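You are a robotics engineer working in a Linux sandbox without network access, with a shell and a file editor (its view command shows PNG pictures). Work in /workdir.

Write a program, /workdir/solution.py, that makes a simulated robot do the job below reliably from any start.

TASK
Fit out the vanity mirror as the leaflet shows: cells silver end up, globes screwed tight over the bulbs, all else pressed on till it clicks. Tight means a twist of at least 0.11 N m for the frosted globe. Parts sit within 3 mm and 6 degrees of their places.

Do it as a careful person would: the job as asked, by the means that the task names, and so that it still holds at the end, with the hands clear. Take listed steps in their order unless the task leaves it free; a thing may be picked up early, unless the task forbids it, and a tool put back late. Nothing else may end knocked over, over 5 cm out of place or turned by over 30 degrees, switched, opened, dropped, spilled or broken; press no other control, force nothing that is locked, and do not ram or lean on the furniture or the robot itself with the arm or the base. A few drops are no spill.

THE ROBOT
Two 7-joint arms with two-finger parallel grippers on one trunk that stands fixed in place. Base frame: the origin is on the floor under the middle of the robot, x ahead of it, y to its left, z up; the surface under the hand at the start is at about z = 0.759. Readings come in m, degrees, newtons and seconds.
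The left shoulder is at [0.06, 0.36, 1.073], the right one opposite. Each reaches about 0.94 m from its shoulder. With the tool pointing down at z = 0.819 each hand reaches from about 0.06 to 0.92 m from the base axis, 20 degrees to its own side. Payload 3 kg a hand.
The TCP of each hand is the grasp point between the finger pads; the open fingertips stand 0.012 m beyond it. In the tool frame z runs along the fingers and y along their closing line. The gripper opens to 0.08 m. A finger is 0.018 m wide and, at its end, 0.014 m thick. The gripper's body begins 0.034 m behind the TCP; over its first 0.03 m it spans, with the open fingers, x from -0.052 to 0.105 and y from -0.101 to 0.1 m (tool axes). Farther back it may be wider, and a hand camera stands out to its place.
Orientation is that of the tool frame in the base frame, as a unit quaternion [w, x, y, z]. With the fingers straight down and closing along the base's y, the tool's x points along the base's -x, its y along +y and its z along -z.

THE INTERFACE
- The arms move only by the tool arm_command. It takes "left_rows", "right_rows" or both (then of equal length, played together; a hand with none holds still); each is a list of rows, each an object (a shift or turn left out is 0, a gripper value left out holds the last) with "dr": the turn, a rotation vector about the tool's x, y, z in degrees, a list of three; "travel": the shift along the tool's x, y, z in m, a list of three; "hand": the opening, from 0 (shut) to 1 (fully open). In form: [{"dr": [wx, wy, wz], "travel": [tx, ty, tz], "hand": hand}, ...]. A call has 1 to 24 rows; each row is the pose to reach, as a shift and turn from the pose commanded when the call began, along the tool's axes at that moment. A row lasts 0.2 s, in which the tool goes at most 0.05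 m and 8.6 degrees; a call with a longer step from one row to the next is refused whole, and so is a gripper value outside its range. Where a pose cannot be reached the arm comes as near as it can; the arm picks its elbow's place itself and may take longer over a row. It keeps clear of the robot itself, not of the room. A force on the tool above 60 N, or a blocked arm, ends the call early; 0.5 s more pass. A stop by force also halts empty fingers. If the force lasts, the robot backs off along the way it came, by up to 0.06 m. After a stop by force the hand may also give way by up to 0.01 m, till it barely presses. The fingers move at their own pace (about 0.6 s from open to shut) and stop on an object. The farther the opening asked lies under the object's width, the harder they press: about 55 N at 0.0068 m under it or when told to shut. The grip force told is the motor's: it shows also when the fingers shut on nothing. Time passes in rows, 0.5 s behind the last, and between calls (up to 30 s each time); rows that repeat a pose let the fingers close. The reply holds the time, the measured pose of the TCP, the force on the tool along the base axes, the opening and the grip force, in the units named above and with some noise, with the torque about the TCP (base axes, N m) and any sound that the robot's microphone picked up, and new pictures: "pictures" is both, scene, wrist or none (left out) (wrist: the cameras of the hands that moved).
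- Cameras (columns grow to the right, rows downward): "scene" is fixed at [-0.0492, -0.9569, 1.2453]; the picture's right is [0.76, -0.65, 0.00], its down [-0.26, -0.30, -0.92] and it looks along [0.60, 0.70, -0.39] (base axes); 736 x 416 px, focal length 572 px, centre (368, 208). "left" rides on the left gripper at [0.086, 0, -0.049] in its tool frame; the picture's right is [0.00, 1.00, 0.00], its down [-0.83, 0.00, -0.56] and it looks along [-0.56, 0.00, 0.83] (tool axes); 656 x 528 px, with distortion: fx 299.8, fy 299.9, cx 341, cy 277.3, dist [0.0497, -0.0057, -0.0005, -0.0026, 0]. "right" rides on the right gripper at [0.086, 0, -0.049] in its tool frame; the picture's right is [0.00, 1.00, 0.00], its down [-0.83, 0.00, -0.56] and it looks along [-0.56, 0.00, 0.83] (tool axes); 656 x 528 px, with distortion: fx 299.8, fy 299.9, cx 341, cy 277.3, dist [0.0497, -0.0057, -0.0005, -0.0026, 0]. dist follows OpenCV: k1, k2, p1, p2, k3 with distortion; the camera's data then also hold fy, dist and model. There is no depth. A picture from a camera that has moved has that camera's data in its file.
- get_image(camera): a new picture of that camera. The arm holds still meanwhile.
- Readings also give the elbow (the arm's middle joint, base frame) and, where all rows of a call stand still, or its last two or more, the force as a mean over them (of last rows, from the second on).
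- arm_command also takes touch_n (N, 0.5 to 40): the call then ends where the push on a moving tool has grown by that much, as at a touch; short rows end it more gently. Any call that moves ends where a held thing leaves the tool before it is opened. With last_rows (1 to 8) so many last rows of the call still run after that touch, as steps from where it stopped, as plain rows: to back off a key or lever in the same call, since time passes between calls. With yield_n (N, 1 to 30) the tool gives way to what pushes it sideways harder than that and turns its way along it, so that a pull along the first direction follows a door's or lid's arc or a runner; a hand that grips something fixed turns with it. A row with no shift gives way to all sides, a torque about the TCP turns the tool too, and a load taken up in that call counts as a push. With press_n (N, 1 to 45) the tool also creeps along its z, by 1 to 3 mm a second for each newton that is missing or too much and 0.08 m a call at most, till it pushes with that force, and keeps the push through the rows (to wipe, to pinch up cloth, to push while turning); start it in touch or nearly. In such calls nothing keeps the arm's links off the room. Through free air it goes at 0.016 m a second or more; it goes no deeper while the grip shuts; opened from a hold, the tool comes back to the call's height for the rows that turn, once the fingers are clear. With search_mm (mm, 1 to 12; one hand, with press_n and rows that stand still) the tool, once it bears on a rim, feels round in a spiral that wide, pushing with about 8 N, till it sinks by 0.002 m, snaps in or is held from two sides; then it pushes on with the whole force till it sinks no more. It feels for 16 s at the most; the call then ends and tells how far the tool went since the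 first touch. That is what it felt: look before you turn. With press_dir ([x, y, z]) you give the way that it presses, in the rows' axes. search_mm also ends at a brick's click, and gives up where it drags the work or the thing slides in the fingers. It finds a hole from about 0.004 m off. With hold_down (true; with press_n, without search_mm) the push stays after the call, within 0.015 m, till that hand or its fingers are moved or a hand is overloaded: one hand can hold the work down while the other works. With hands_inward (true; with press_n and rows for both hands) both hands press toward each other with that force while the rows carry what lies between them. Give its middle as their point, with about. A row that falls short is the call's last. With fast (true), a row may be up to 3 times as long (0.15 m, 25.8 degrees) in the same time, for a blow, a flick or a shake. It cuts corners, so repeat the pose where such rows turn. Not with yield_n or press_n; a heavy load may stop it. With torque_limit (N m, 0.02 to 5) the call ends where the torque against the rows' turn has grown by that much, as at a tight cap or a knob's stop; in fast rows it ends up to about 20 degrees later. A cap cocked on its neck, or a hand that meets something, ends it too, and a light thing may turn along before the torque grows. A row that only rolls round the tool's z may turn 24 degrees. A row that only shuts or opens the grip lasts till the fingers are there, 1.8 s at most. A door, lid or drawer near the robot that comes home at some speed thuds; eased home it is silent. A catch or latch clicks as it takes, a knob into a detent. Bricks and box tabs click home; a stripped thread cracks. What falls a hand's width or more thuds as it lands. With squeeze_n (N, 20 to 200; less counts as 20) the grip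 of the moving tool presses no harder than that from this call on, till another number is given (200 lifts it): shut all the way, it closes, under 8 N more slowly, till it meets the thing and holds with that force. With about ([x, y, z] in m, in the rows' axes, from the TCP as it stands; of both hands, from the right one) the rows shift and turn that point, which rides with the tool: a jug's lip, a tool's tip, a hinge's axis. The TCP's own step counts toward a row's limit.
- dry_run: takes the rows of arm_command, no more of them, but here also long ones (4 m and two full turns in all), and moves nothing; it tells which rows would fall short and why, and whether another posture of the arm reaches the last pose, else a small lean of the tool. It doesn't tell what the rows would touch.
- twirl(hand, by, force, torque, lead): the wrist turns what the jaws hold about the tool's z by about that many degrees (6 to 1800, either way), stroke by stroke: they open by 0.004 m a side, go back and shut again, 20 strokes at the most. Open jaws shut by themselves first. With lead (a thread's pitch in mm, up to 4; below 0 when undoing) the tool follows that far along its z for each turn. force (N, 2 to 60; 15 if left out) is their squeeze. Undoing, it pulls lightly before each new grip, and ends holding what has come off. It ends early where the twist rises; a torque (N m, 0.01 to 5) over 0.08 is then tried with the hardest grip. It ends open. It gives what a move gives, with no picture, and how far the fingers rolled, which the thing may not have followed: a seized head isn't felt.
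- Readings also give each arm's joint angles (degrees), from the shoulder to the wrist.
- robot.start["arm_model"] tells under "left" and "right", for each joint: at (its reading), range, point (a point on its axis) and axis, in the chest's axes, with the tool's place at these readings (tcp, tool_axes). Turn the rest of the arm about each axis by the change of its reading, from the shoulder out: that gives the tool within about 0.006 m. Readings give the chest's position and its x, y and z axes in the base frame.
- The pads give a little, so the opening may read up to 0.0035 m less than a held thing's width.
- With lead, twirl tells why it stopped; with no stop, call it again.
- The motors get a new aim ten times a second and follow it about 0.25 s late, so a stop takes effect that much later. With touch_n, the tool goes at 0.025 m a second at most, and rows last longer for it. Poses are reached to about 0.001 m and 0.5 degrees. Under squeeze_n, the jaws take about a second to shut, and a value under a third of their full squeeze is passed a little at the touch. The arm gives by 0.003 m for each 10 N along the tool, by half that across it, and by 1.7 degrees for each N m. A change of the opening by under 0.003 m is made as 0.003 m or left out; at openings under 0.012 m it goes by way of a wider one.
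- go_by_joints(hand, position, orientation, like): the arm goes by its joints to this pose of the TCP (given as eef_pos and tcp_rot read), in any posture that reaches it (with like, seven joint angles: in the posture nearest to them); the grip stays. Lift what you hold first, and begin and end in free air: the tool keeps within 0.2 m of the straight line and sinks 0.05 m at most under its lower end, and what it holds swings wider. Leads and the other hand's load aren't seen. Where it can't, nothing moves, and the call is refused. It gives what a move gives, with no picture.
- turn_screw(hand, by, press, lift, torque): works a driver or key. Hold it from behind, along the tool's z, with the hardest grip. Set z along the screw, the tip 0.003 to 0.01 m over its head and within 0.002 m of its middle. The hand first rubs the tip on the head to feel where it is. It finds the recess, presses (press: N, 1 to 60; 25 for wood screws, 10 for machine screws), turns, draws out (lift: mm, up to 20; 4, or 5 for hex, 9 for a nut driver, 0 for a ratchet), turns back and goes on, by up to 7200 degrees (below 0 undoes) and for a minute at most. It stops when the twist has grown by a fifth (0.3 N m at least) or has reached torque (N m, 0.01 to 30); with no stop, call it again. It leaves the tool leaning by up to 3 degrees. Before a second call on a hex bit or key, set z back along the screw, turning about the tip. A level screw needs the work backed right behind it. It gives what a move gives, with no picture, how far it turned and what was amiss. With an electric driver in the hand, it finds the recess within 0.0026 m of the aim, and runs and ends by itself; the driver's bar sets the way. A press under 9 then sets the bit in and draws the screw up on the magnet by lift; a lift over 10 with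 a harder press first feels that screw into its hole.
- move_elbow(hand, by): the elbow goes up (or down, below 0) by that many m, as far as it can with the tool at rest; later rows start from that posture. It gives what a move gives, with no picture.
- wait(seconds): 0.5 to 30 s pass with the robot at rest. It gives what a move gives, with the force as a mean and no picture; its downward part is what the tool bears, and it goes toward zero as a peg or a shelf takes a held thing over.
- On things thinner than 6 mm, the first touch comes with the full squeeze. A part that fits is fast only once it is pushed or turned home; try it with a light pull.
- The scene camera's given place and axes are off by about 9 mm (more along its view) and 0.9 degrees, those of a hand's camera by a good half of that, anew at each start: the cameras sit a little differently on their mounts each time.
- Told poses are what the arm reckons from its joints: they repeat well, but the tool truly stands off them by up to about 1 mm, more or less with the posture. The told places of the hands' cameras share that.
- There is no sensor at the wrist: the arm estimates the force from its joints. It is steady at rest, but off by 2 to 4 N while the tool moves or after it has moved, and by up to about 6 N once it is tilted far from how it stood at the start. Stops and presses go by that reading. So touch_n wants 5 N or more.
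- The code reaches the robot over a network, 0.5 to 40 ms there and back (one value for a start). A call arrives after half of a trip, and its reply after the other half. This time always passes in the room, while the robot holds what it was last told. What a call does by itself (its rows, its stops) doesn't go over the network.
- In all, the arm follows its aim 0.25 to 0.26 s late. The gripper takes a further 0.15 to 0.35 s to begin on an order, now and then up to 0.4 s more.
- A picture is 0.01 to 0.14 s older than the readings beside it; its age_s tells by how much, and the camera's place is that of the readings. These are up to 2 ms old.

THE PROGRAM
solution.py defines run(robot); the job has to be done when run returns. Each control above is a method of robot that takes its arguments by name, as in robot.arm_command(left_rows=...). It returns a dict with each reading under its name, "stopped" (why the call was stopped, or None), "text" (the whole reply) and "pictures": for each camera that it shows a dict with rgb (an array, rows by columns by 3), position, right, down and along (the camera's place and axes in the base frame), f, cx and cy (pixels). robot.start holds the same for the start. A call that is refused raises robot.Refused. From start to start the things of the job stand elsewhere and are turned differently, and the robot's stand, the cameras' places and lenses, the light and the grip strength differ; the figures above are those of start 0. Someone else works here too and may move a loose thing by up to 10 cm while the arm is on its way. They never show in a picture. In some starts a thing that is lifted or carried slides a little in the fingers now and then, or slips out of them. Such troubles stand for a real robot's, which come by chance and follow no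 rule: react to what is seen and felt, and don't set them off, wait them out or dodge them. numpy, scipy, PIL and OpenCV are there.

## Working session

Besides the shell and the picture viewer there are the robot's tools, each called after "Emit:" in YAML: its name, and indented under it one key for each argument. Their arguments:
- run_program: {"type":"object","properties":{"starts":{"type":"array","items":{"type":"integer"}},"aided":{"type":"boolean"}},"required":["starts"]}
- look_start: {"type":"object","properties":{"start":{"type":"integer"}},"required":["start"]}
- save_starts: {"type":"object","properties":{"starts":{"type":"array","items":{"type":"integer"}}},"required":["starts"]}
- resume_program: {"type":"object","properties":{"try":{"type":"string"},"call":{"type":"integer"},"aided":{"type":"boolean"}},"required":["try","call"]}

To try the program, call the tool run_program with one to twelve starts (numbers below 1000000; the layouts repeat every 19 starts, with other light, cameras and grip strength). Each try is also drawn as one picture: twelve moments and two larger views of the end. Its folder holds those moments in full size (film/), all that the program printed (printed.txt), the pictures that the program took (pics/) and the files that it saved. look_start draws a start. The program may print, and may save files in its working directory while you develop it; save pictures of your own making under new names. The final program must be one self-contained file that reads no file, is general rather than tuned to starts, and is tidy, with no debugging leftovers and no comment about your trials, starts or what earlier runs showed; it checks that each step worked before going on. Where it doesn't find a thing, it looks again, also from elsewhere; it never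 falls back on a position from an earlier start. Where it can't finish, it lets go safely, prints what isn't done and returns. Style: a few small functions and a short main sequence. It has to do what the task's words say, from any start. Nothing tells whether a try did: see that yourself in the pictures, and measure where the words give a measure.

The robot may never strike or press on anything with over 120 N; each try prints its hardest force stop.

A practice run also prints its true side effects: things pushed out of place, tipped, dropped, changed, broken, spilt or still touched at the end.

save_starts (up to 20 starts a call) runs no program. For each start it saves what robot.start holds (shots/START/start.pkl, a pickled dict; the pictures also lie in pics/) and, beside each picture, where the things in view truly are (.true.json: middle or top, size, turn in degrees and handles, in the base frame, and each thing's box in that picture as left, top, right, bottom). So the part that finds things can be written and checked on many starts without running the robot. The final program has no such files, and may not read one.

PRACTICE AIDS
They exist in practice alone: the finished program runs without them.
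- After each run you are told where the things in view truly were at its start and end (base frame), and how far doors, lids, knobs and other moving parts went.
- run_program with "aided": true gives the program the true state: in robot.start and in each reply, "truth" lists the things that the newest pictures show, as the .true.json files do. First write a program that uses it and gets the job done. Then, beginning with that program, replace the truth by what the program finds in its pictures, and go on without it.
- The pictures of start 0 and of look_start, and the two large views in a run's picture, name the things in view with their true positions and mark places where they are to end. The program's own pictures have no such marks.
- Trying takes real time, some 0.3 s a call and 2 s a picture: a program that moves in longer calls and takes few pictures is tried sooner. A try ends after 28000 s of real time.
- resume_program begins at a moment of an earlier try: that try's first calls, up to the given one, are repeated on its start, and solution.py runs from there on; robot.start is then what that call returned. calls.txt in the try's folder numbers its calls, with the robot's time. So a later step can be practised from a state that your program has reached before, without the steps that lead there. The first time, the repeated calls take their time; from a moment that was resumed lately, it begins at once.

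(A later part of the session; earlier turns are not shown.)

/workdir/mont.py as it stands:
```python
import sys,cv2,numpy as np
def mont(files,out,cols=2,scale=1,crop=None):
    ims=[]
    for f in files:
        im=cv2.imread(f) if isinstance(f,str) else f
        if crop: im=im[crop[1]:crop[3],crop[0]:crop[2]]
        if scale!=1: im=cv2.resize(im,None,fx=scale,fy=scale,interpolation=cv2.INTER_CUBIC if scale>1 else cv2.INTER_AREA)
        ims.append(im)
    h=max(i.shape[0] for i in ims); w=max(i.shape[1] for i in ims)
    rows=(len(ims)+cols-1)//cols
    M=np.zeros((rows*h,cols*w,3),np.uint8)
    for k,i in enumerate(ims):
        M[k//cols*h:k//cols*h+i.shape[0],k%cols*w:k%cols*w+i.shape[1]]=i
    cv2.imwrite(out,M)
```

View /workdir/v/a.png

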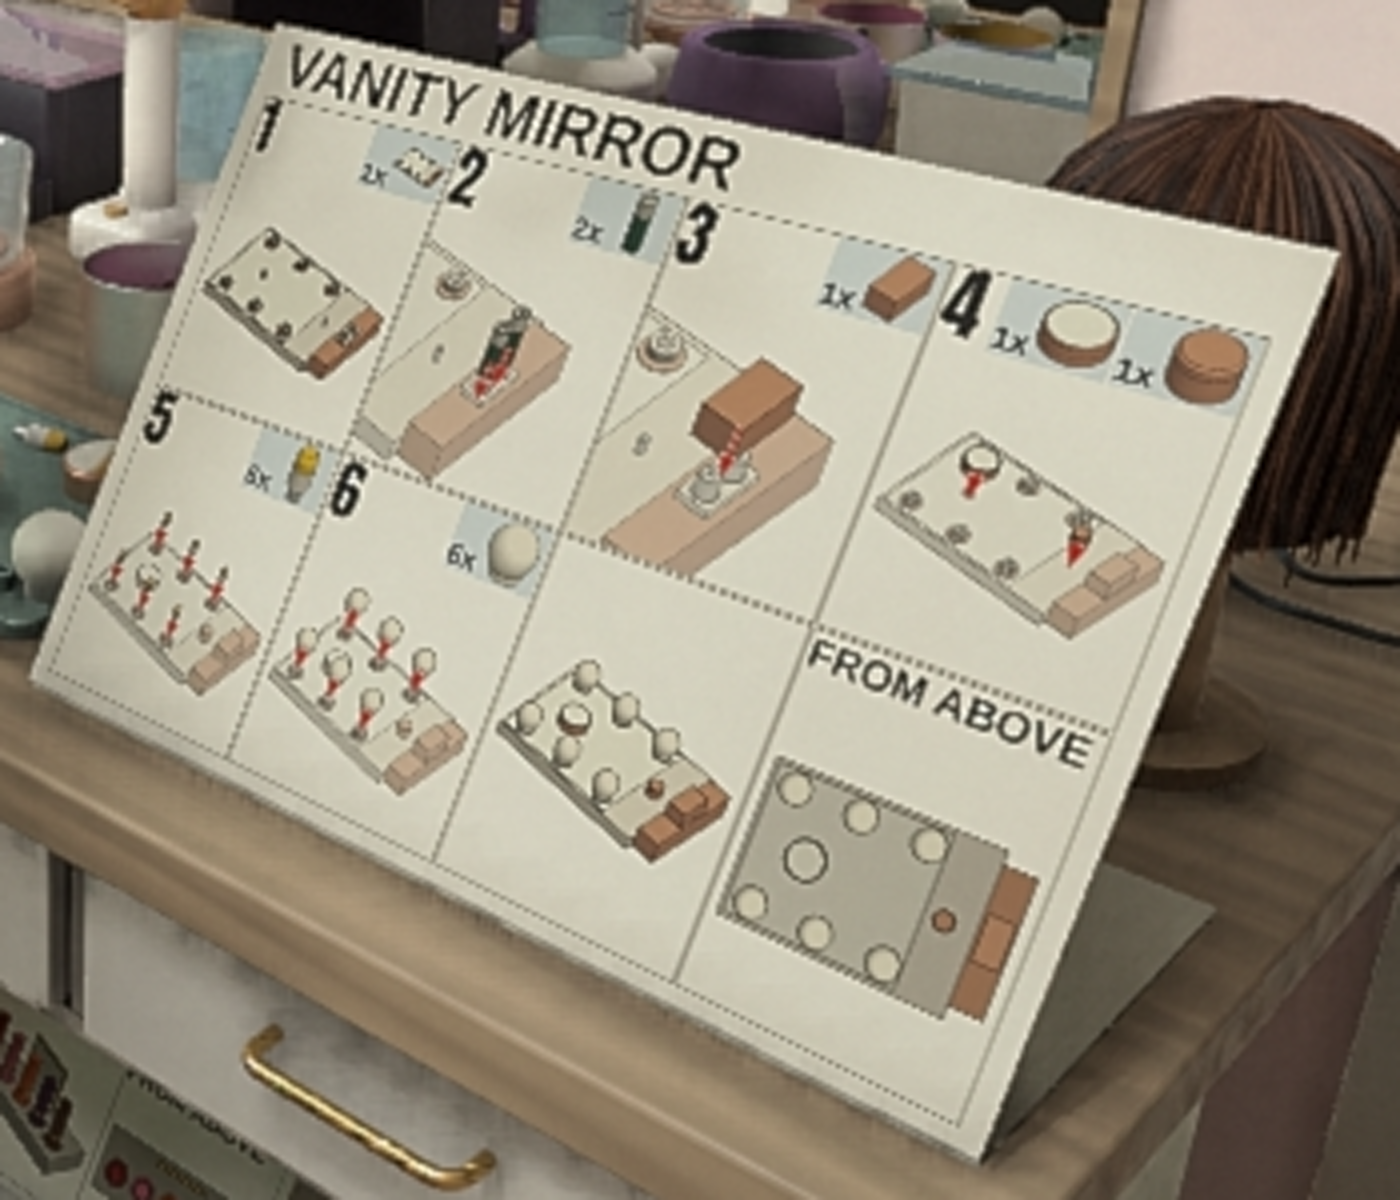

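View /workdir/v/b.png

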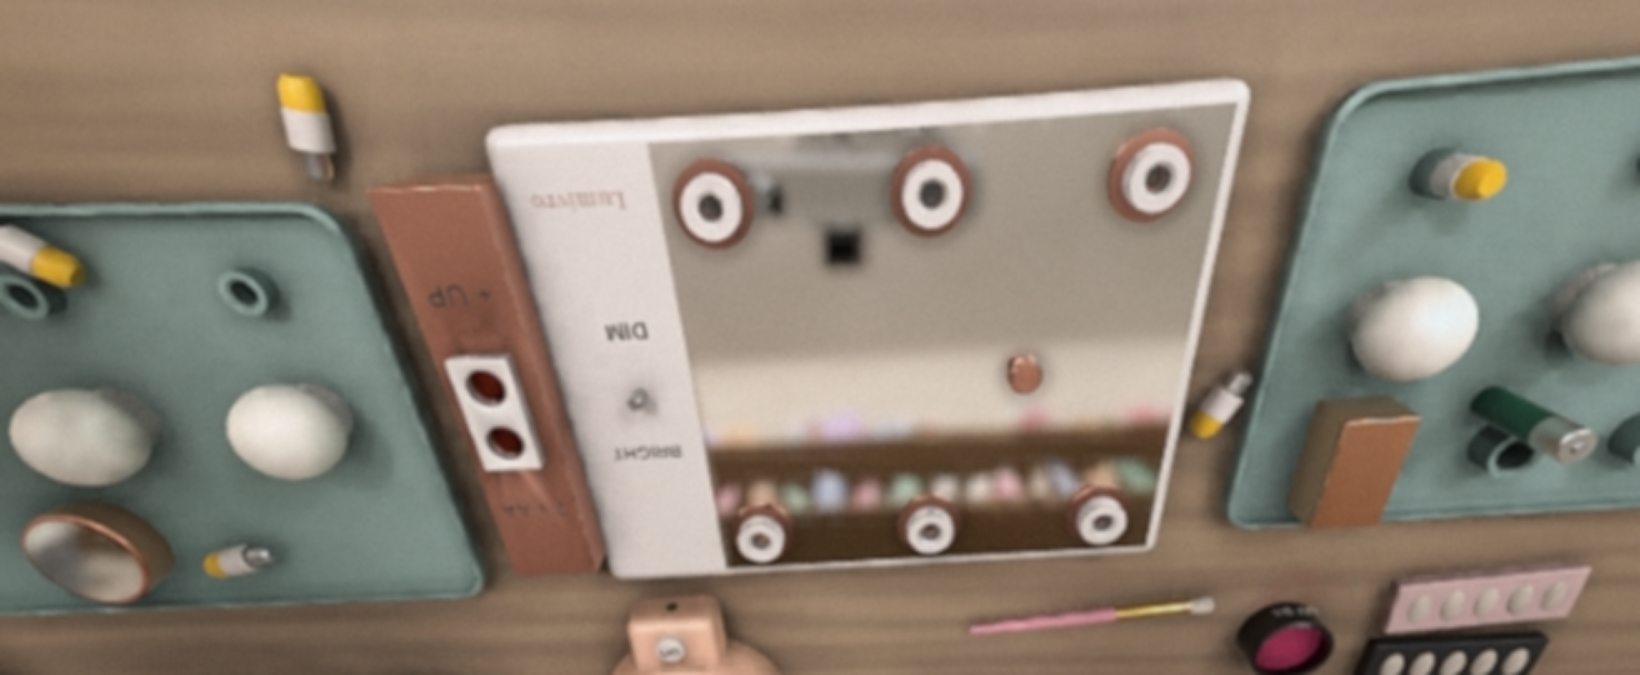

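```bash
cd /workdir; python3 -c "
from mont import *
mont([f'shots/{s}/pics/000_{c}.png' for s in (1,2,3) for c in ('right','left')],'v/a.png',2,1.2,(0,0,656,400))
mont([f'shots/{s}/pics/000_{c}.png' for s in (4,7,9) for c in ('right','left')],'v/b.png',2,1.2,(0,0,656,400))
mont([f'shots/{s}/pics/000_scene.png' for s in (1,2,3,4,7,9)],'v/c.png',2,1)
"

```

```text
(no output)
```

View /workdir/v/a.png

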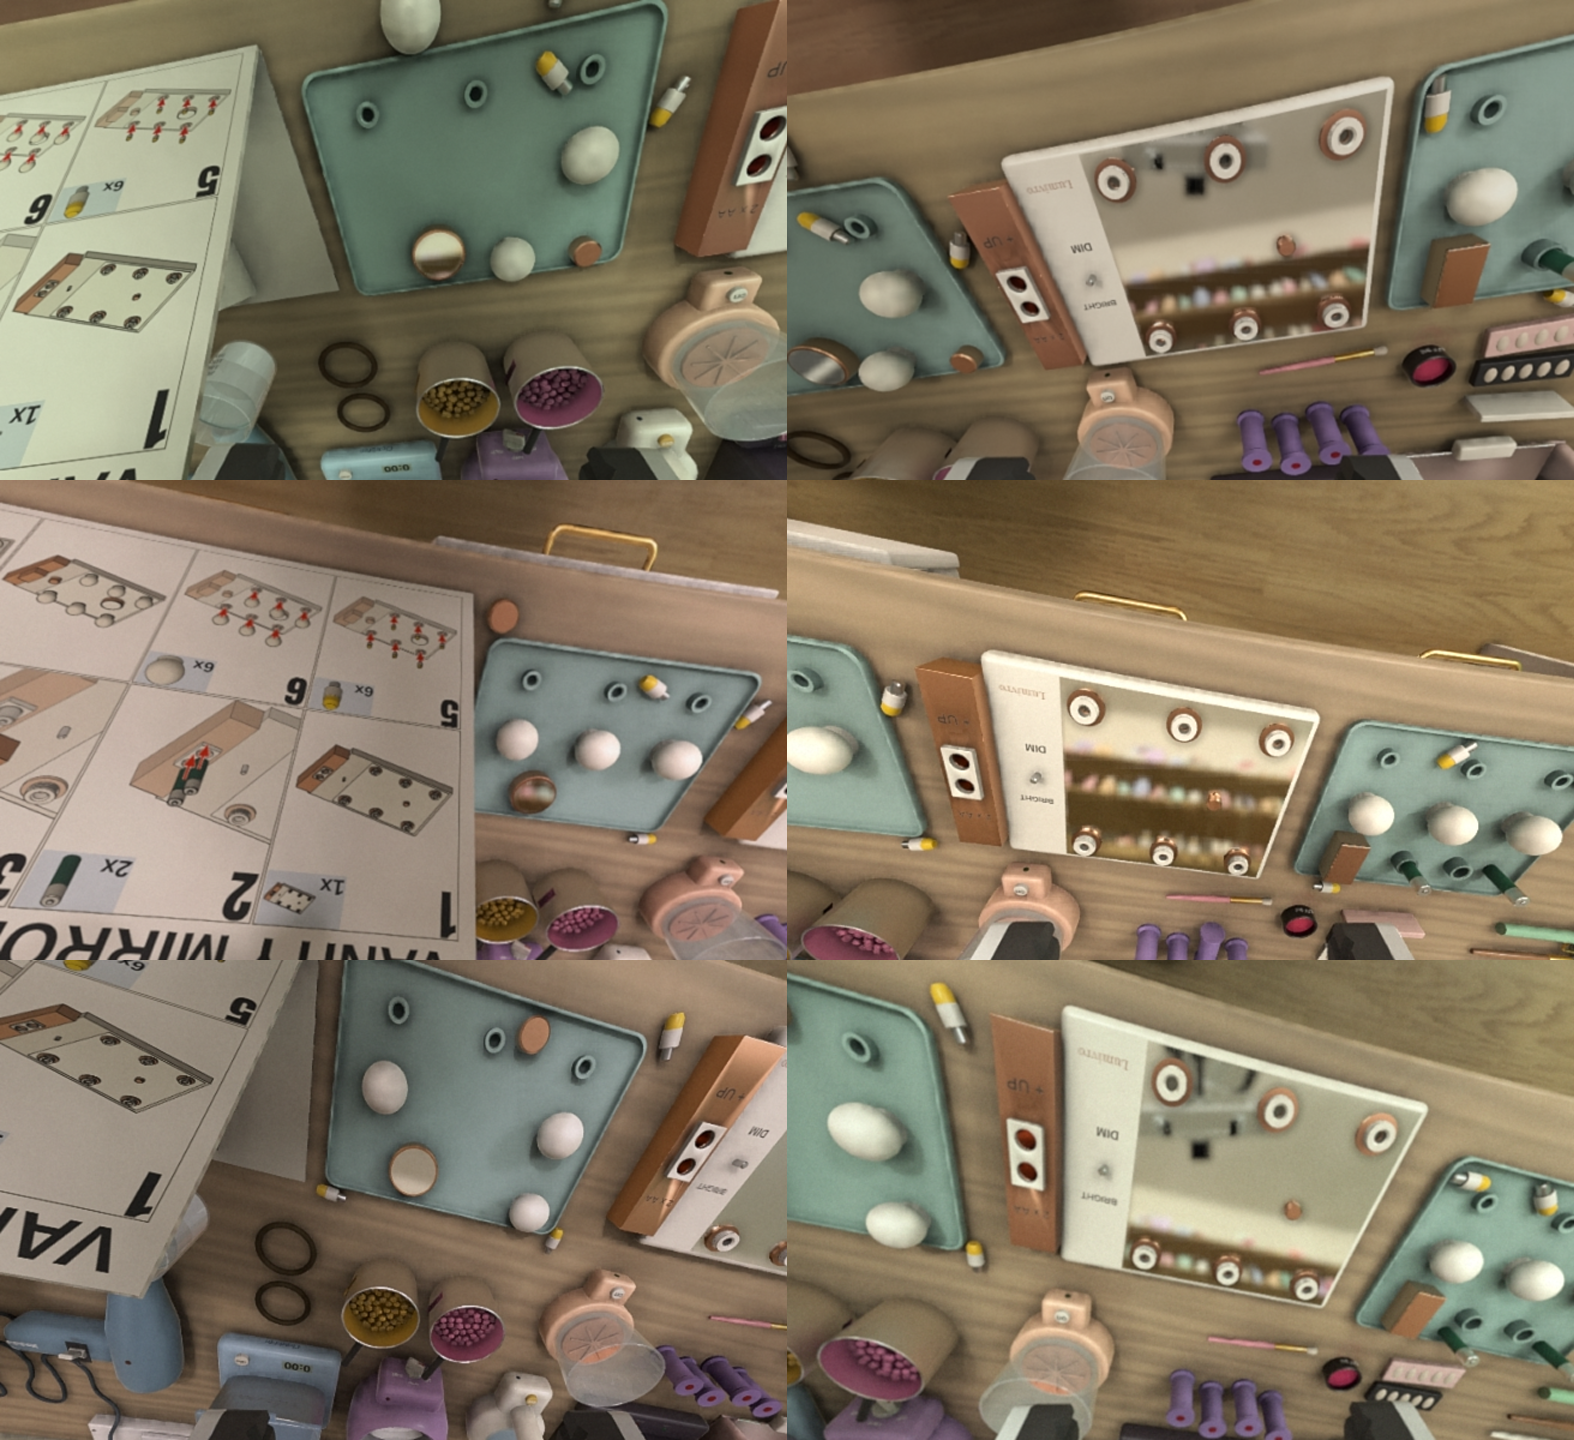

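View /workdir/v/b.png

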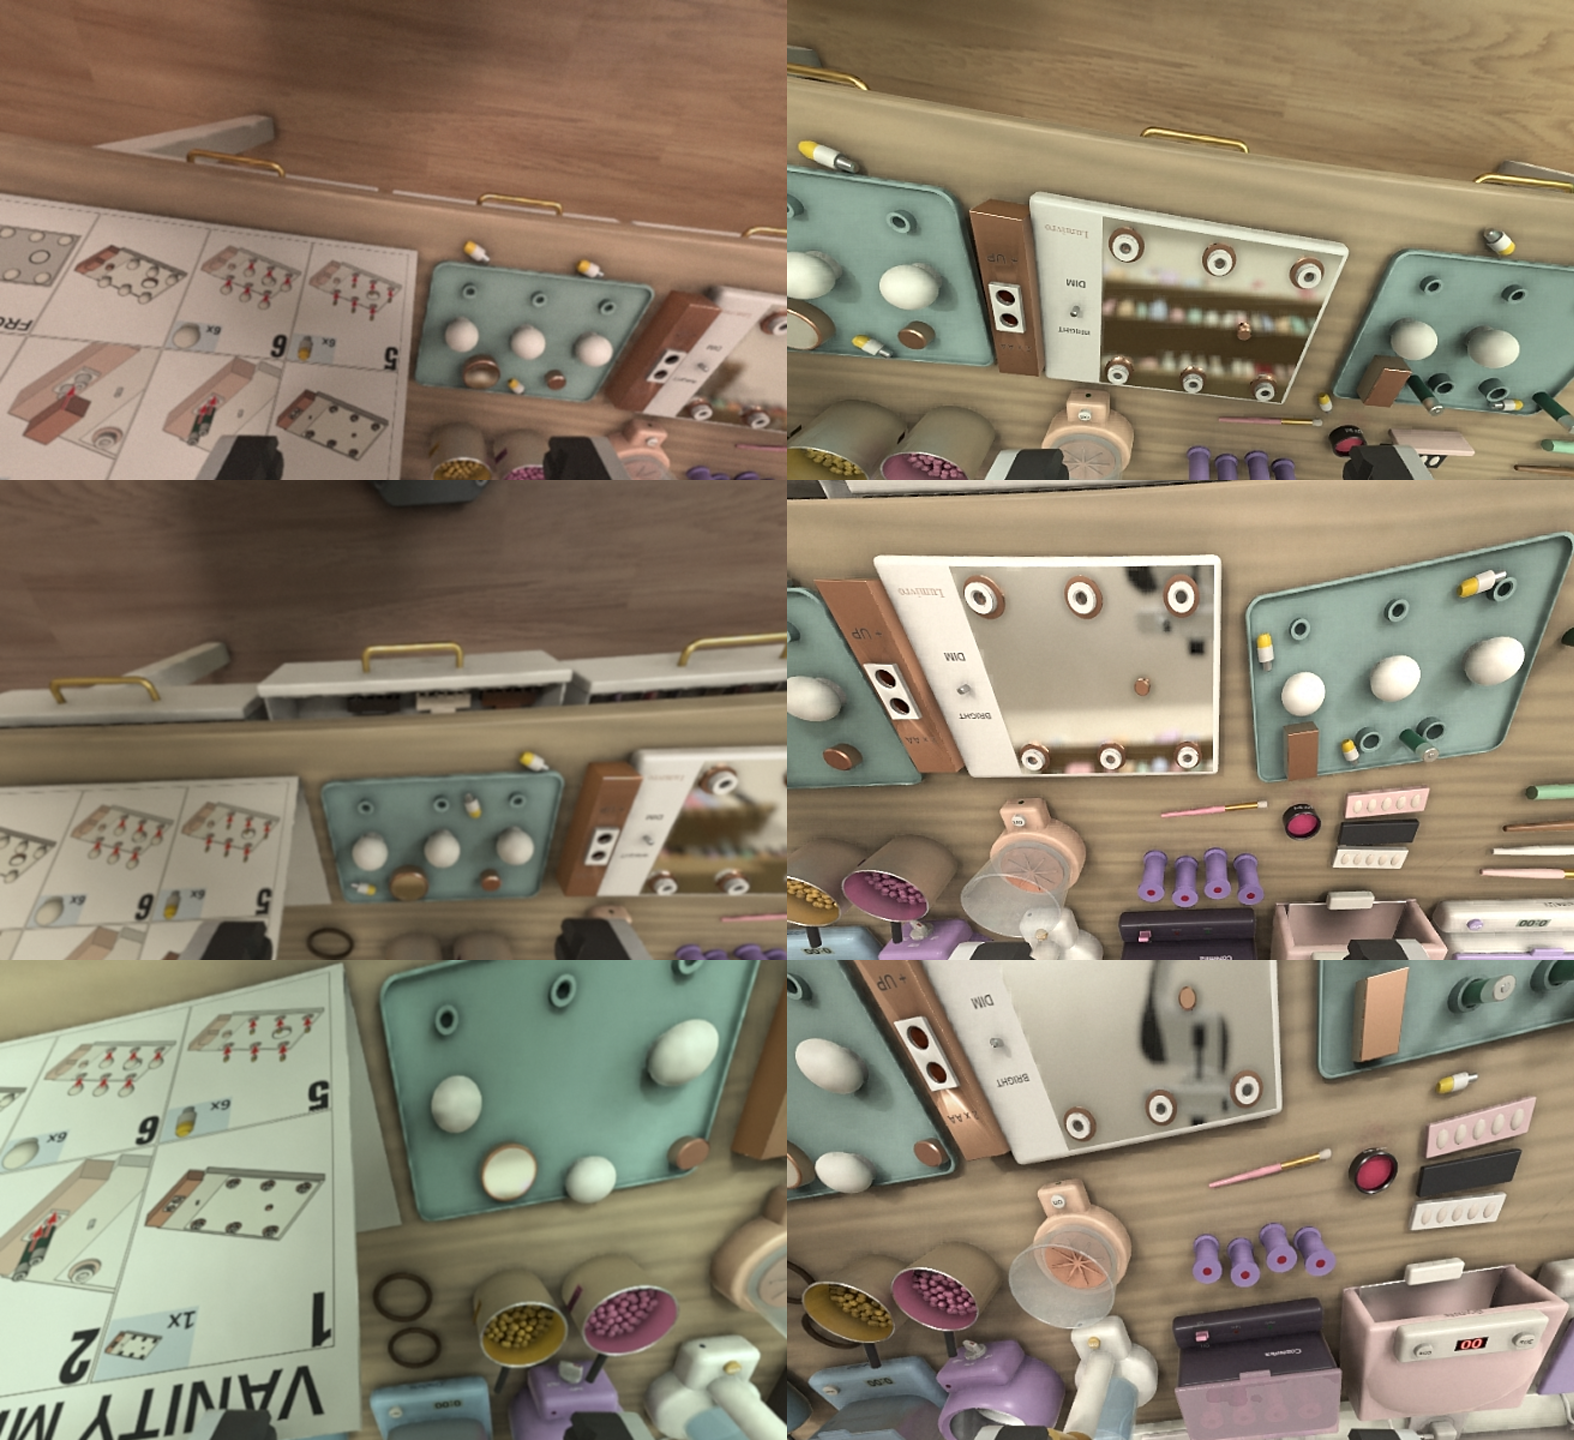

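View /workdir/v/c.png

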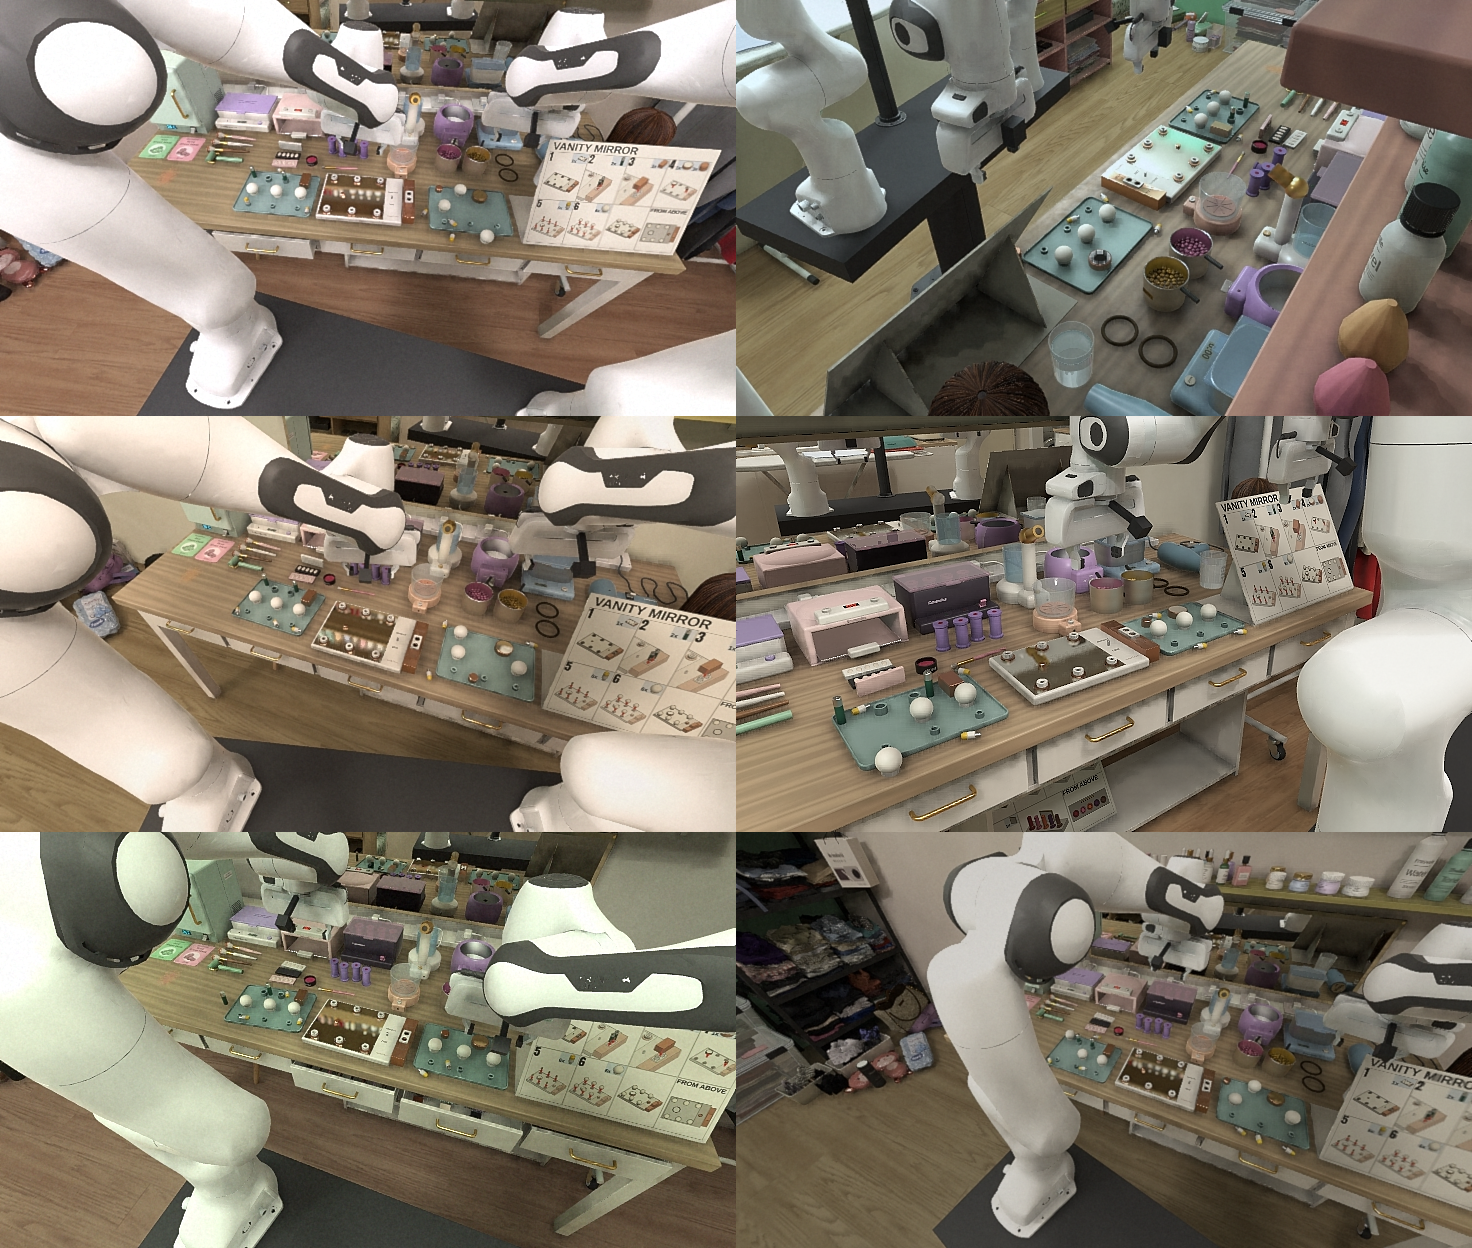

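Emit:
look_start:
  start: 9

```text
t: 0.0
left_eef_pos: [0.6102, 0.3226, 1.1104]
left_tcp_rot: [0.0, 0.0, 1.0, 0.0]
left_contact_force: [0.0, 0.0, 0.0]
left_wrist_torque: [0.0, 0.0, 0.0]
left_grip_width: 0.08
left_finger_force: 0.0
left_joint angles: [3.9, -0.9, 0.0, 113.7, 0.0, 67.2, 3.9]
left_elbow: [0.137, 0.3551, 1.39]
right_eef_pos: [0.6247, -0.1746, 1.0534]
right_tcp_rot: [0.0, 0.0, 1.0, 0.0]
right_contact_force: [0.0, 0.0, 0.0]
right_wrist_torque: [0.0, 0.0, 0.0]
right_grip_width: 0.08
right_finger_force: 0.1
right_joint angles: [13.3, 8.9, 5.1, 109.9, -0.9, 61.3, 18.8]
right_elbow: [0.1849, -0.323, 1.373]
chest position: [-0.0002, 0.0001, 1.073]
chest axes: [[1.0, 0.0001, 0.0], [-0.0001, 1.0, 0.0], [0.0, 0.0, 1.0]]
head pan, tilt: [34.6, 42.7]
pictures: runs/002_start9/pics/000_scene.png, runs/002_start9/pics/000_right.png, runs/002_start9/pics/000_left.png
```

View /workdir/runs/002_start9/pics/000_left.png

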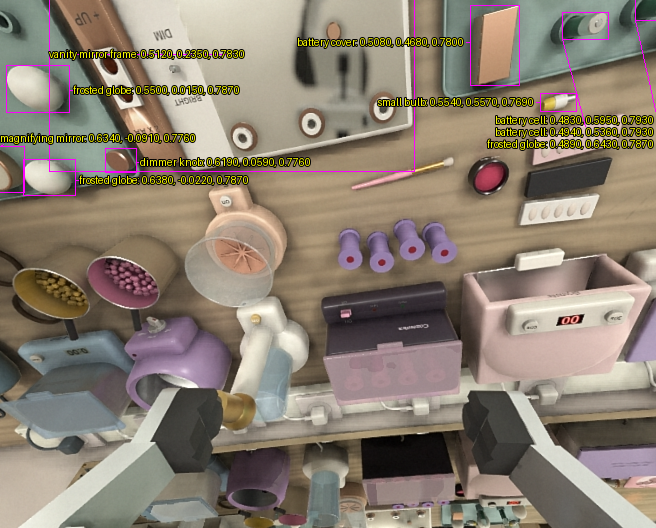

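```bash
cd /workdir; ls -R runs | head -20; python3 - <<'E'
import pickle,numpy as np
np.set_printoptions(precision=4,suppress=True)
from scipy.spatial.transform import Rotation as Ro
for s in range(19):
    S=pickle.load(open(f'shots/{s}/start.pkl','rb'))
    out=[]
    for h in ('left','right'):
        q=S[h+'_tcp_rot']; R=Ro.from_quat([*q[1:],q[0]]).as_matrix(); p=np.array(S[h+'_eef_pos']); c=S['pictures'][h]
        out.append(f"{p} cam{R.T@(c['position']-p)} al{R.T@c['along']} f{c['f']} c{c['cx']},{c['cy']} {c['rgb'].shape[:2]} {c.get('model')} {c.get('dist')}")
    sc=S['pictures']['scene']
    print(s,out[0]);print('  ',out[1]); print('   scene',sc['position'],sc['f'],sc['rgb'].shape,sc.get('model'),S['chest position'],S['arm_model']['left']['point'][0], [k for k in S if 'head' in k])
E
```

```text
runs:
002_start9

runs/002_start9:
pics

runs/002_start9/pics:
000_left.json
000_left.png
000_right.json
000_right.png
000_scene.json
000_scene.png
0 [0.5522 0.1459 1.0469] cam[ 0.0852 -0.     -0.0476] al[-0.562  -0.001   0.8271] f299.8 c341.0,277.3 (528, 656) radial [ 0.0497 -0.0057 -0.0005 -0.0026  0.    ]
   [ 0.5054 -0.2402  1.0998] cam[ 0.0865  0.0002 -0.0486] al[-0.5624 -0.0004  0.8269] f299.8 c341.0,277.3 (528, 656) radial [ 0.0497 -0.0057 -0.0005 -0.0026  0.    ]
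   scene [-0.0492 -0.9569  1.2453] 571.5 (416, 736, 3) None [0.0001, 0.0002, 1.0731] [0.06, 0.36, 0.0] []
1 [0.5028 0.1947 1.0045] cam[ 0.0853 -0.0001 -0.0473] al[-0.5623 -0.0004  0.8269] f299.8 c341.0,277.3 (528, 656) radial [ 0.0497 -0.0057 -0.0005 -0.0026  0.    ]
   [ 0.602  -0.181   1.0342] cam[ 0.0866  0.0002 -0.0488] al[-0.5633 -0.0005  0.8263] f299.8 c341.0,277.3 (528, 656) radial [ 0.0497 -0.0057 -0.0005 -0.0026  0.    ]
   scene [-0.0828  0.0224  1.499 ] 300.4 (416, 736, 3) None [-0.0001, -0.0001, 1.0728] [0.06, 0.36, 0.0] ['head pan, tilt']
2 [0.5669 0.1606 1.0106] cam[ 0.0853  0.0004 -0.0475] al[-0.5618 -0.0001  0.8273] f299.8 c341.0,277.3 (528, 656) radial [ 0.0497 -0.0057 -0.0005 -0.0026  0.    ]
   [ 0.5387 -0.4027  1.0688] cam[ 0.0864  0.0001 -0.049 ] al[-0.5615  0.0001  0.8275] f299.8 c341.0,277.3 (528, 656) radial [ 0.0497 -0.0057 -0.0005 -0.0026  0.    ]
   scene [ 1.0104 -0.9826  1.5857] 544.3 (416, 736, 3) None [0.0001, 0.0, 1.0731] [0.06, 0.36, 0.0] []
3 [0.4811 0.0653 1.0248] cam[ 0.0857  0.0003 -0.0471] al[-0.5645  0.0004  0.8255] f299.8 c341.0,277.3 (528, 656) radial [ 0.0497 -0.0057 -0.0005 -0.0026  0.    ]
   [ 0.4599 -0.3112  1.0872] cam[ 0.0868  0.0004 -0.0489] al[-0.5643  0.0005  0.8255] f299.8 c341.0,277.3 (528, 656) radial [ 0.0497 -0.0057 -0.0005 -0.0026  0.    ]
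   scene [-0.0797  0.0102  1.5   ] 319.8 (416, 736, 3) None [0.0, -0.0, 1.0729] [0.06, 0.36, 0.0] ['head pan, tilt']
4 [0.607  0.2188 1.0272] cam[ 0.0856  0.0004 -0.0476] al[-0.5629 -0.0012  0.8265] f299.8 c341.0,277.3 (528, 656) radial [ 0.0497 -0.0057 -0.0005 -0.0026  0.    ]
   [ 0.4922 -0.2423  1.084 ] cam[ 0.0867  0.0003 -0.0489] al[-0.5632 -0.0007  0.8263] f299.8 c341.0,277.3 (528, 656) radial [ 0.0497 -0.0057 -0.0005 -0.0026  0.    ]
   scene [-0.0507  0.8695  1.3083] 571.5 (416, 736, 3) None [-0.0001, -0.0001, 1.0732] [0.06, 0.36, 0.0] []
5 [0.5248 0.1643 1.0938] cam[ 0.0855  0.0003 -0.0474] al[-0.5623 -0.0006  0.8269] f299.8 c341.0,277.3 (528, 656) radial [ 0.0497 -0.0057 -0.0005 -0.0026  0.    ]
   [ 0.5145 -0.3656  1.0817] cam[ 0.0865  0.0004 -0.049 ] al[-0.5619 -0.001   0.8272] f299.8 c341.0,277.3 (528, 656) radial [ 0.0497 -0.0057 -0.0005 -0.0026  0.    ]
   scene [-0.0815  0.0164  1.4988] 301.6 (416, 736, 3) None [0.0001, 0.0001, 1.0729] [0.06, 0.36, 0.0] ['head pan, tilt']
6 [0.4964 0.2238 1.0089] cam[ 0.0854  0.0001 -0.0473] al[-0.5628  0.0011  0.8266] f299.8 c341.0,277.3 (528, 656) radial [ 0.0497 -0.0057 -0.0005 -0.0026  0.    ]
   [ 0.4976 -0.2819  1.0002] cam[ 0.0863  0.0001 -0.0489] al[-0.5626  0.002   0.8267] f299.8 c341.0,277.3 (528, 656) radial [ 0.0497 -0.0057 -0.0005 -0.0026  0.    ]
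   scene [-0.0817  0.0124  1.4978] 284.9 (416, 736, 3) None [0.0, 0.0, 1.0729] [0.06, 0.36, 0.0] ['head pan, tilt']
7 [0.5566 0.4134 1.0861] cam[ 0.0851  0.0003 -0.0472] al[-0.5617 -0.0003  0.8274] f299.8 c341.0,277.3 (528, 656) radial [ 0.0497 -0.0057 -0.0005 -0.0026  0.    ]
   [ 0.4076 -0.0468  1.0464] cam[ 0.0863  0.0002 -0.0488] al[-0.5614 -0.0005  0.8276] f299.8 c341.0,277.3 (528, 656) radial [ 0.0497 -0.0057 -0.0005 -0.0026  0.    ]
   scene [-0.0816  0.0308  1.5043] 341.3 (416, 736, 3) None [-0.0001, 0.0001, 1.0732] [0.06, 0.36, 0.0] ['head pan, tilt']
8 [0.539  0.2686 1.1093] cam[ 0.0852  0.0004 -0.0472] al[-0.5628 -0.0009  0.8266] f299.8 c341.0,277.3 (528, 656) radial [ 0.0497 -0.0057 -0.0005 -0.0026  0.    ]
   [ 0.6088 -0.1059  1.0437] cam[ 0.0867  0.0005 -0.0489] al[-0.5623 -0.      0.827 ] f299.8 c341.0,277.3 (528, 656) radial [ 0.0497 -0.0057 -0.0005 -0.0026  0.    ]
   scene [-0.0865  0.0544  1.5159] 280.2 (416, 736, 3) None [-0.0, -0.0002, 1.073] [0.06, 0.36, 0.0] ['head pan, tilt']
9 [0.6102 0.3226 1.1104] cam[ 0.0854  0.0003 -0.0472] al[-0.5621  0.0009  0.827 ] f299.8 c341.0,277.3 (528, 656) radial [ 0.0497 -0.0057 -0.0005 -0.0026  0.    ]
   [ 0.6247 -0.1746  1.0534] cam[ 0.0866  0.0004 -0.0488] al[-0.562   0.0007  0.8271] f299.8 c341.0,277.3 (528, 656) radial [ 0.0497 -0.0057 -0.0005 -0.0026  0.    ]
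   scene [-0.0879  0.0525  1.5117] 269.8 (416, 736, 3) None [-0.0002, 0.0001, 1.073] [0.06, 0.36, 0.0] ['head pan, tilt']
10 [0.5116 0.1831 1.041 ] cam[ 0.0854  0.0003 -0.0475] al[-0.5621  0.001   0.8272] f299.8 c341.0,277.3 (528, 656) radial [ 0.0497 -0.0057 -0.0005 -0.0026  0.    ]
   [ 0.5841 -0.2251  1.0052] cam[ 0.0866  0.     -0.0488] al[-0.5623  0.0005  0.827 ] f299.8 c341.0,277.3 (528, 656) radial [ 0.0497 -0.0057 -0.0005 -0.0026  0.    ]
   scene [-0.0784  0.0098  1.5017] 301.8 (416, 736, 3) None [-0.0, 0.0, 1.073] [0.06, 0.36, 0.0] ['head pan, tilt']
11 [0.615  0.2781 1.0802] cam[ 0.0855  0.     -0.0473] al[-0.5628  0.0007  0.8266] f299.8 c341.0,277.3 (528, 656) radial [ 0.0497 -0.0057 -0.0005 -0.0026  0.    ]
   [ 0.5145 -0.1897  1.0082] cam[ 0.0867  0.0002 -0.0489] al[-0.563   0.0011  0.8264] f299.8 c341.0,277.3 (528, 656) radial [ 0.0497 -0.0057 -0.0005 -0.0026  0.    ]
   scene [ 0.9965 -0.7773  1.6517] 439.6 (416, 736, 3) None [0.0002, 0.0001, 1.0731] [0.06, 0.36, 0.0] []
12 [0.4996 0.1276 1.0703] cam[ 0.0855  0.0002 -0.0475] al[-0.563  -0.      0.8265] f299.8 c341.0,277.3 (528, 656) radial [ 0.0497 -0.0057 -0.0005 -0.0026  0.    ]
   [ 0.4514 -0.2691  1.0699] cam[ 0.0865 -0.0001 -0.0489] al[-0.5632  0.0007  0.8263] f299.8 c341.0,277.3 (528, 656) radial [ 0.0497 -0.0057 -0.0005 -0.0026  0.    ]
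   scene [ 0.9007 -0.996   1.5909] 428.2 (416, 736, 3) None [-0.0001, 0.0002, 1.0732] [0.06, 0.36, 0.0] []
13 [0.5227 0.3146 1.014 ] cam[ 0.0855  0.0001 -0.0477] al[-0.5617 -0.001   0.8273] f299.8 c341.0,277.3 (528, 656) radial [ 0.0497 -0.0057 -0.0005 -0.0026  0.    ]
   [ 0.4801 -0.1812  1.0414] cam[ 0.0864  0.0004 -0.0492] al[-0.5619 -0.0003  0.8273] f299.8 c341.0,277.3 (528, 656) radial [ 0.0497 -0.0057 -0.0005 -0.0026  0.    ]
   scene [-0.0775  0.0163  1.5043] 337.5 (416, 736, 3) None [0.0, -0.0002, 1.073] [0.06, 0.36, 0.0] ['head pan, tilt']
14 [0.5725 0.2255 1.0785] cam[ 0.0853  0.0003 -0.0475] al[-0.5621 -0.001   0.8271] f299.8 c341.0,277.3 (528, 656) radial [ 0.0497 -0.0057 -0.0005 -0.0026  0.    ]
   [ 0.5963 -0.2716  1.0642] cam[ 0.0868  0.0002 -0.049 ] al[-0.562  -0.0008  0.8272] f299.8 c341.0,277.3 (528, 656) radial [ 0.0497 -0.0057 -0.0005 -0.0026  0.    ]
   scene [-0.186   1.1886  1.3388] 571.5 (416, 736, 3) None [-0.0001, -0.0002, 1.0731] [0.06, 0.36, 0.0] []
15 [0.6391 0.1845 1.0967] cam[ 0.0851  0.0001 -0.0473] al[-0.5614  0.0001  0.8275] f299.8 c341.0,277.3 (528, 656) radial [ 0.0497 -0.0057 -0.0005 -0.0026  0.    ]
   [ 0.6196 -0.2982  1.0268] cam[ 0.0864  0.0001 -0.0486] al[-0.5618  0.0001  0.8272] f299.8 c341.0,277.3 (528, 656) radial [ 0.0497 -0.0057 -0.0005 -0.0026  0.    ]
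   scene [-0.0762  0.0096  1.5047] 263.2 (416, 736, 3) None [0.0002, 0.0001, 1.073] [0.06, 0.36, 0.0] ['head pan, tilt']
16 [0.5097 0.3325 1.0875] cam[ 0.0854  0.0001 -0.0473] al[-0.564   0.0007  0.8258] f299.8 c341.0,277.3 (528, 656) radial [ 0.0497 -0.0057 -0.0005 -0.0026  0.    ]
   [ 0.6031 -0.128   1.1006] cam[ 0.0868  0.0007 -0.0491] al[-0.563  -0.0009  0.8265] f299.8 c341.0,277.3 (528, 656) radial [ 0.0497 -0.0057 -0.0005 -0.0026  0.    ]
   scene [-0.0818  0.0247  1.5012] 343.8 (416, 736, 3) None [0.0, 0.0, 1.0731] [0.06, 0.36, 0.0] ['head pan, tilt']
17 [0.4941 0.1412 1.013 ] cam[ 0.0855  0.0003 -0.0474] al[-0.5618 -0.0011  0.8273] f299.8 c341.0,277.3 (528, 656) radial [ 0.0497 -0.0057 -0.0005 -0.0026  0.    ]
   [ 0.5327 -0.2426  1.0984] cam[ 0.0867  0.0005 -0.0491] al[-0.561  -0.0016  0.8278] f299.8 c341.0,277.3 (528, 656) radial [ 0.0497 -0.0057 -0.0005 -0.0026  0.    ]
   scene [-0.0811  0.0184  1.4999] 338.6 (416, 736, 3) None [-0.0, 0.0001, 1.0732] [0.06, 0.36, 0.0] ['head pan, tilt']
18 [0.5728 0.1065 1.0869] cam[ 0.0854  0.     -0.0476] al[-0.563  -0.0011  0.8264] f299.8 c341.0,277.3 (528, 656) radial [ 0.0497 -0.0057 -0.0005 -0.0026  0.    ]
   [ 0.562  -0.3854  1.0434] cam[ 0.0866  0.0001 -0.0489] al[-0.5636 -0.0014  0.826 ] f299.8 c341.0,277.3 (528, 656) radial [ 0.0497 -0.0057 -0.0005 -0.0026  0.    ]
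   scene [-0.0773  0.0187  1.5054] 262.0 (416, 736, 3) None [-0.0001, -0.0, 1.073] [0.06, 0.36, 0.0] ['head pan, tilt']
```

```bash
mkdir -p /workdir/dev; cd /workdir; cat > dev/base0.py <<'E'
import numpy as np, cv2, pickle, json
from scipy.spatial.transform import Rotation as Rot
np.set_printoptions(precision=4, suppress=True, linewidth=200)
DOWN = np.diag([-1.0, 1.0, -1.0])
def rot(axis, deg):
    a = np.array({'x':[1,0,0],'y':[0,1,0],'z':[0,0,1]}[axis] if isinstance(axis,str) else axis, float)
    return Rot.from_rotvec(a/np.linalg.norm(a)*np.radians(deg)).as_matrix()
def down(yaw=0, tilt=0, roll=0):
    return rot('z', yaw) @ DOWN @ rot('y', tilt) @ rot('x', roll)
class Arm:
    def __init__(s, robot, side):
        s.robot, s.side = robot, side; s.r = robot.start; s.shots=[]
    @property
    def p(s): return np.array(s.r[s.side+'_eef_pos'])
    @property
    def R(s):
        q = s.r[s.side+'_tcp_rot']; return Rot.from_quat([*q[1:], q[0]]).as_matrix()
    @property
    def F(s): return np.array(s.r[s.side+'_contact_force'])
    @property
    def w(s): return s.r[s.side+'_grip_width']
    def cmd(s, rows, **kw):
        s.r = s.robot.arm_command(**{s.side+'_rows': rows}, **kw)
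        if s.r['stopped']: print('STOP', s.r['stopped'])
        return s.r
    def go(s, p, R=None, step=0.045, hand=None, **kw):
        R = s.R if R is None else R
        while True:
            d = s.R.T @ (np.array(p) - s.p); w = Rot.from_matrix(s.R.T @ R).as_rotvec(degrees=True)
            n = int(max(1, np.ceil(np.linalg.norm(d)/step), np.ceil(np.linalg.norm(w)/8)))
            rows = [{'dr': (w*k/n).tolist(), 'travel': (d*k/n).tolist()} for k in range(1, min(n,24)+1)]
            if hand is not None:
                for r in rows: r['hand'] = hand
            s.cmd(rows, **kw)
            if n <= 24 or s.r['stopped']: return s.r
    def grip(s, w, **kw): return s.cmd([{'hand': w/0.08}], **kw)
    def look(s, tag=''):
        s.r = s.robot.get_image(camera=s.side)
        pic = dict(s.r['pictures'][s.side]); pic.update(p=s.p, R=s.R, w=s.w, tag=tag, side=s.side, q=s.r[s.side+'_joint angles'], truth=s.r.get('truth'))
        s.shots.append(pic); return pic
    def aim(s, pt, dist, R, tag=''):
        cam = np.array([0.086,0,-0.049]); al = np.array([-0.5624,0,0.8269])
        s.go(np.array(pt) - R@(cam+al*dist), R); return s.look(tag)
    def info(s, t=''):
        print(t, s.side, 'p', s.p, 'F', s.F, 'T', s.r[s.side+'_wrist_torque'], 'w', s.w, 'ff', s.r[s.side+'_finger_force'], 'q', s.r[s.side+'_joint angles'], 't', s.r['t'])
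E
cat > dev/e1.py <<'E'
import time
def run(robot):
    L, Rr = Arm(robot,'left'), Arm(robot,'right')
    Rr.go([0.45,-0.3,1.1])
    L.go([0.58,0.14,0.95], down(0,20)); print(L.r['text']); print(L.r.keys())
    L.look('frame'); print(L.r['text'])
    L.aim([0.58,0.14,0.78],0.25,down(0,30),'frametop'); L.info()
    L.aim([0.58,0.03,0.79],0.15,down(0,0),'holder'); L.info()
    L.aim([0.58,0.06,0.79],0.15,down(-60,0),'holder'); L.info()
    L.aim([0.53,0.2,0.785],0.15,down(0,0),'sock'); L.info()
    L.aim([0.496,-0.042,0.766],0.15,down(-60,0),'bulb'); L.info()
    L.go([0.5,0.3,1.0])
    L.aim([0.509,0.367,0.78],0.15,down(0,0),'bulbup'); L.info()
    L.aim([0.60,0.40,0.78],0.17,down(0,0),'cell'); L.info()
    L.go([0.45,0.4,1.0],down())
    Rr.aim([0.58,-0.18,0.77],0.25,down(0,0),'tray'); Rr.info()
    Rr.aim([0.546,-0.198,0.772],0.15,down(0,0),'knob'); Rr.info()
    Rr.aim([0.66,-0.2,0.772],0.16,down(0,0),'mirror'); Rr.info()
    Rr.go([0.45,-0.2,1.05],down())
    pickle.dump(L.shots+Rr.shots, open('shots.pkl','wb'))
E
cat dev/base0.py dev/e1.py > solution.py
```

```text
(no output)
```

Emit:
run_program:
  starts: [0]
  aided: true

```text
start 0: the program crashed; ended at 2 s after 3 calls; force stops 0; side effects: none; picture: runs/003_start0/film.png
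truly, at the start (base frame, m): vanity mirror frame middle [0.581, 0.14, 0.779], turned -87.0 degrees; battery cell middle [0.48, 0.555, 0.789], turned 54.0 degrees; battery cell middle [0.598, 0.43, 0.789], turned 81.0 degrees; small bulb middle [0.674, -0.142, 0.771], turned -76.0 degrees; small bulb middle [0.597, 0.314, 0.766], turned -26.0 degrees; small bulb middle [0.496, -0.042, 0.766], turned 170.0 degrees; small bulb middle [0.509, 0.367, 0.78], turned -87.0 degrees; small bulb middle [0.538, -0.156, 0.771], turned 72.0 degrees; frosted globe middle [0.552, 0.529, 0.784], turned -87.0 degrees; frosted globe middle [0.602, -0.083, 0.784], turned -88.0 degrees; frosted globe middle [0.556, 0.449, 0.784], turned -87.0 degrees; frosted globe middle [0.605, -0.163, 0.784], turned -88.0 degrees; frosted globe middle [0.561, 0.37, 0.784], turned -87.0 degrees; frosted globe middle [0.572, -0.265, 0.784], turned 13.0 degrees; battery cover middle [0.622, 0.373, 0.776], turned -87.0 degrees; dimmer knob middle [0.546, -0.198, 0.772], turned -134.0 degrees
truly, at the end (base frame, m): vanity mirror frame middle [0.581, 0.14, 0.779], turned -87.0 degrees; battery cell middle [0.48, 0.555, 0.789], turned 54.0 degrees; battery cell middle [0.598, 0.43, 0.789], turned 81.0 degrees; small bulb middle [0.674, -0.142, 0.771], turned -76.0 degrees; small bulb middle [0.597, 0.314, 0.766], turned -26.0 degrees; small bulb middle [0.496, -0.042, 0.766], turned 170.0 degrees; small bulb middle [0.509, 0.367, 0.78], turned -87.0 degrees; small bulb middle [0.538, -0.156, 0.771], turned 72.0 degrees; frosted globe middle [0.552, 0.529, 0.784], turned -87.0 degrees; frosted globe middle [0.602, -0.083, 0.784], turned -88.0 degrees; frosted globe middle [0.556, 0.449, 0.784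], turned -87.0 degrees; frosted globe middle [0.605, -0.163, 0.784], turned -88.0 degrees; frosted globe middle [0.561, 0.37, 0.784], turned -87.0 degrees; frosted globe middle [0.572, -0.265, 0.784], turned 13.0 degrees; battery cover middle [0.622, 0.373, 0.776], turned -87.0 degrees; dimmer knob middle [0.546, -0.198, 0.772], turned -134.0 degrees
t: 2.1
left_eef_pos: [0.5793, 0.1397, 0.9503]
left_tcp_rot: [-0.176, 0.001, 0.984, -0.001]
left_contact_force: [-1.8, -1.4, -0.7]
left_wrist_torque: [0.07, 0.0, 0.01]
left_grip_width: 0.0799
left_finger_force: 0.0
left_joint angles: [14.9, 21.3, 6.4, 105.8, 5.3, 72.0, 18.7]
left_elbow: [0.242, 0.3019, 1.338]
right_eef_pos: [0.4496, -0.2999, 1.0998]
right_tcp_rot: [0.0, 0.0, 1.0, 0.0]
right_contact_force: [-0.7, 0.4, -0.3]
right_wrist_torque: [-0.12, -0.03, 0.02]
right_grip_width: 0.0799
right_finger_force: 0.0
right_joint angles: [4.1, -28.4, 4.2, 142.8, 2.2, 65.6, 6.9]
right_elbow: [-0.0181, -0.3598, 1.39]
left joints allow a turn about the tool's z of: [260.0, -100.0]
chest position: [-0.0002, 0.0002, 1.0731]
chest axes: [[1.0, 0.0, 0.0003], [0.0, 1.0, 0.0], [-0.0003, 0.0, 1.0]]
dict_keys(['stopped', 'text', 't', 'left_eef_pos', 'left_tcp_rot', 'left_contact_force', 'left_wrist_torque', 'left_grip_width', 'left_finger_force', 'left_joint angles', 'left_elbow', 'right_eef_pos', 'right_tcp_rot', 'right_contact_force', 'right_wrist_torque', 'right_grip_width', 'right_finger_force', 'right_joint angles', 'right_elbow', "left joints allow a turn about the tool's z of", 'chest position', 'chest axes', 'truth', 'pictures'])
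Traceback (most recent call last):
  File "solution.py", line 51, in run
    L.look('frame'); print(L.r['text'])
    ~~~~~~^^^^^^^^^
  File "solution.py", line 39, in look
    pic = dict(s.r['pictures'][s.side]); pic.update(p=s.p, R=s.R, w=s.w, tag=tag, side=s.side, q=s.r[s.side+'_joint angles'], truth=s.r.get('truth'))
                                                      ^^^
  File "solution.py", line 14, in p
    def p(s): return np.array(s.r[s.side+'_eef_pos'])
                              ~~~^^^^^^^^^^^^^^^^^^^
KeyError: 'left_eef_pos'
```

```bash
cd /workdir; python3 - <<'E'
s=open('dev/base0.py').read()
s=s.replace("s.r = s.robot.get_image(camera=s.side)","s.r = {**s.r, **s.robot.get_image(camera=s.side)}")
open('dev/base0.py','w').write(s)
E
sed -i "s/; print(L.r\['text'\]); print(L.r.keys())//" dev/e1.py
cat dev/base0.py dev/e1.py > solution.py
```

```text
(no output)
```

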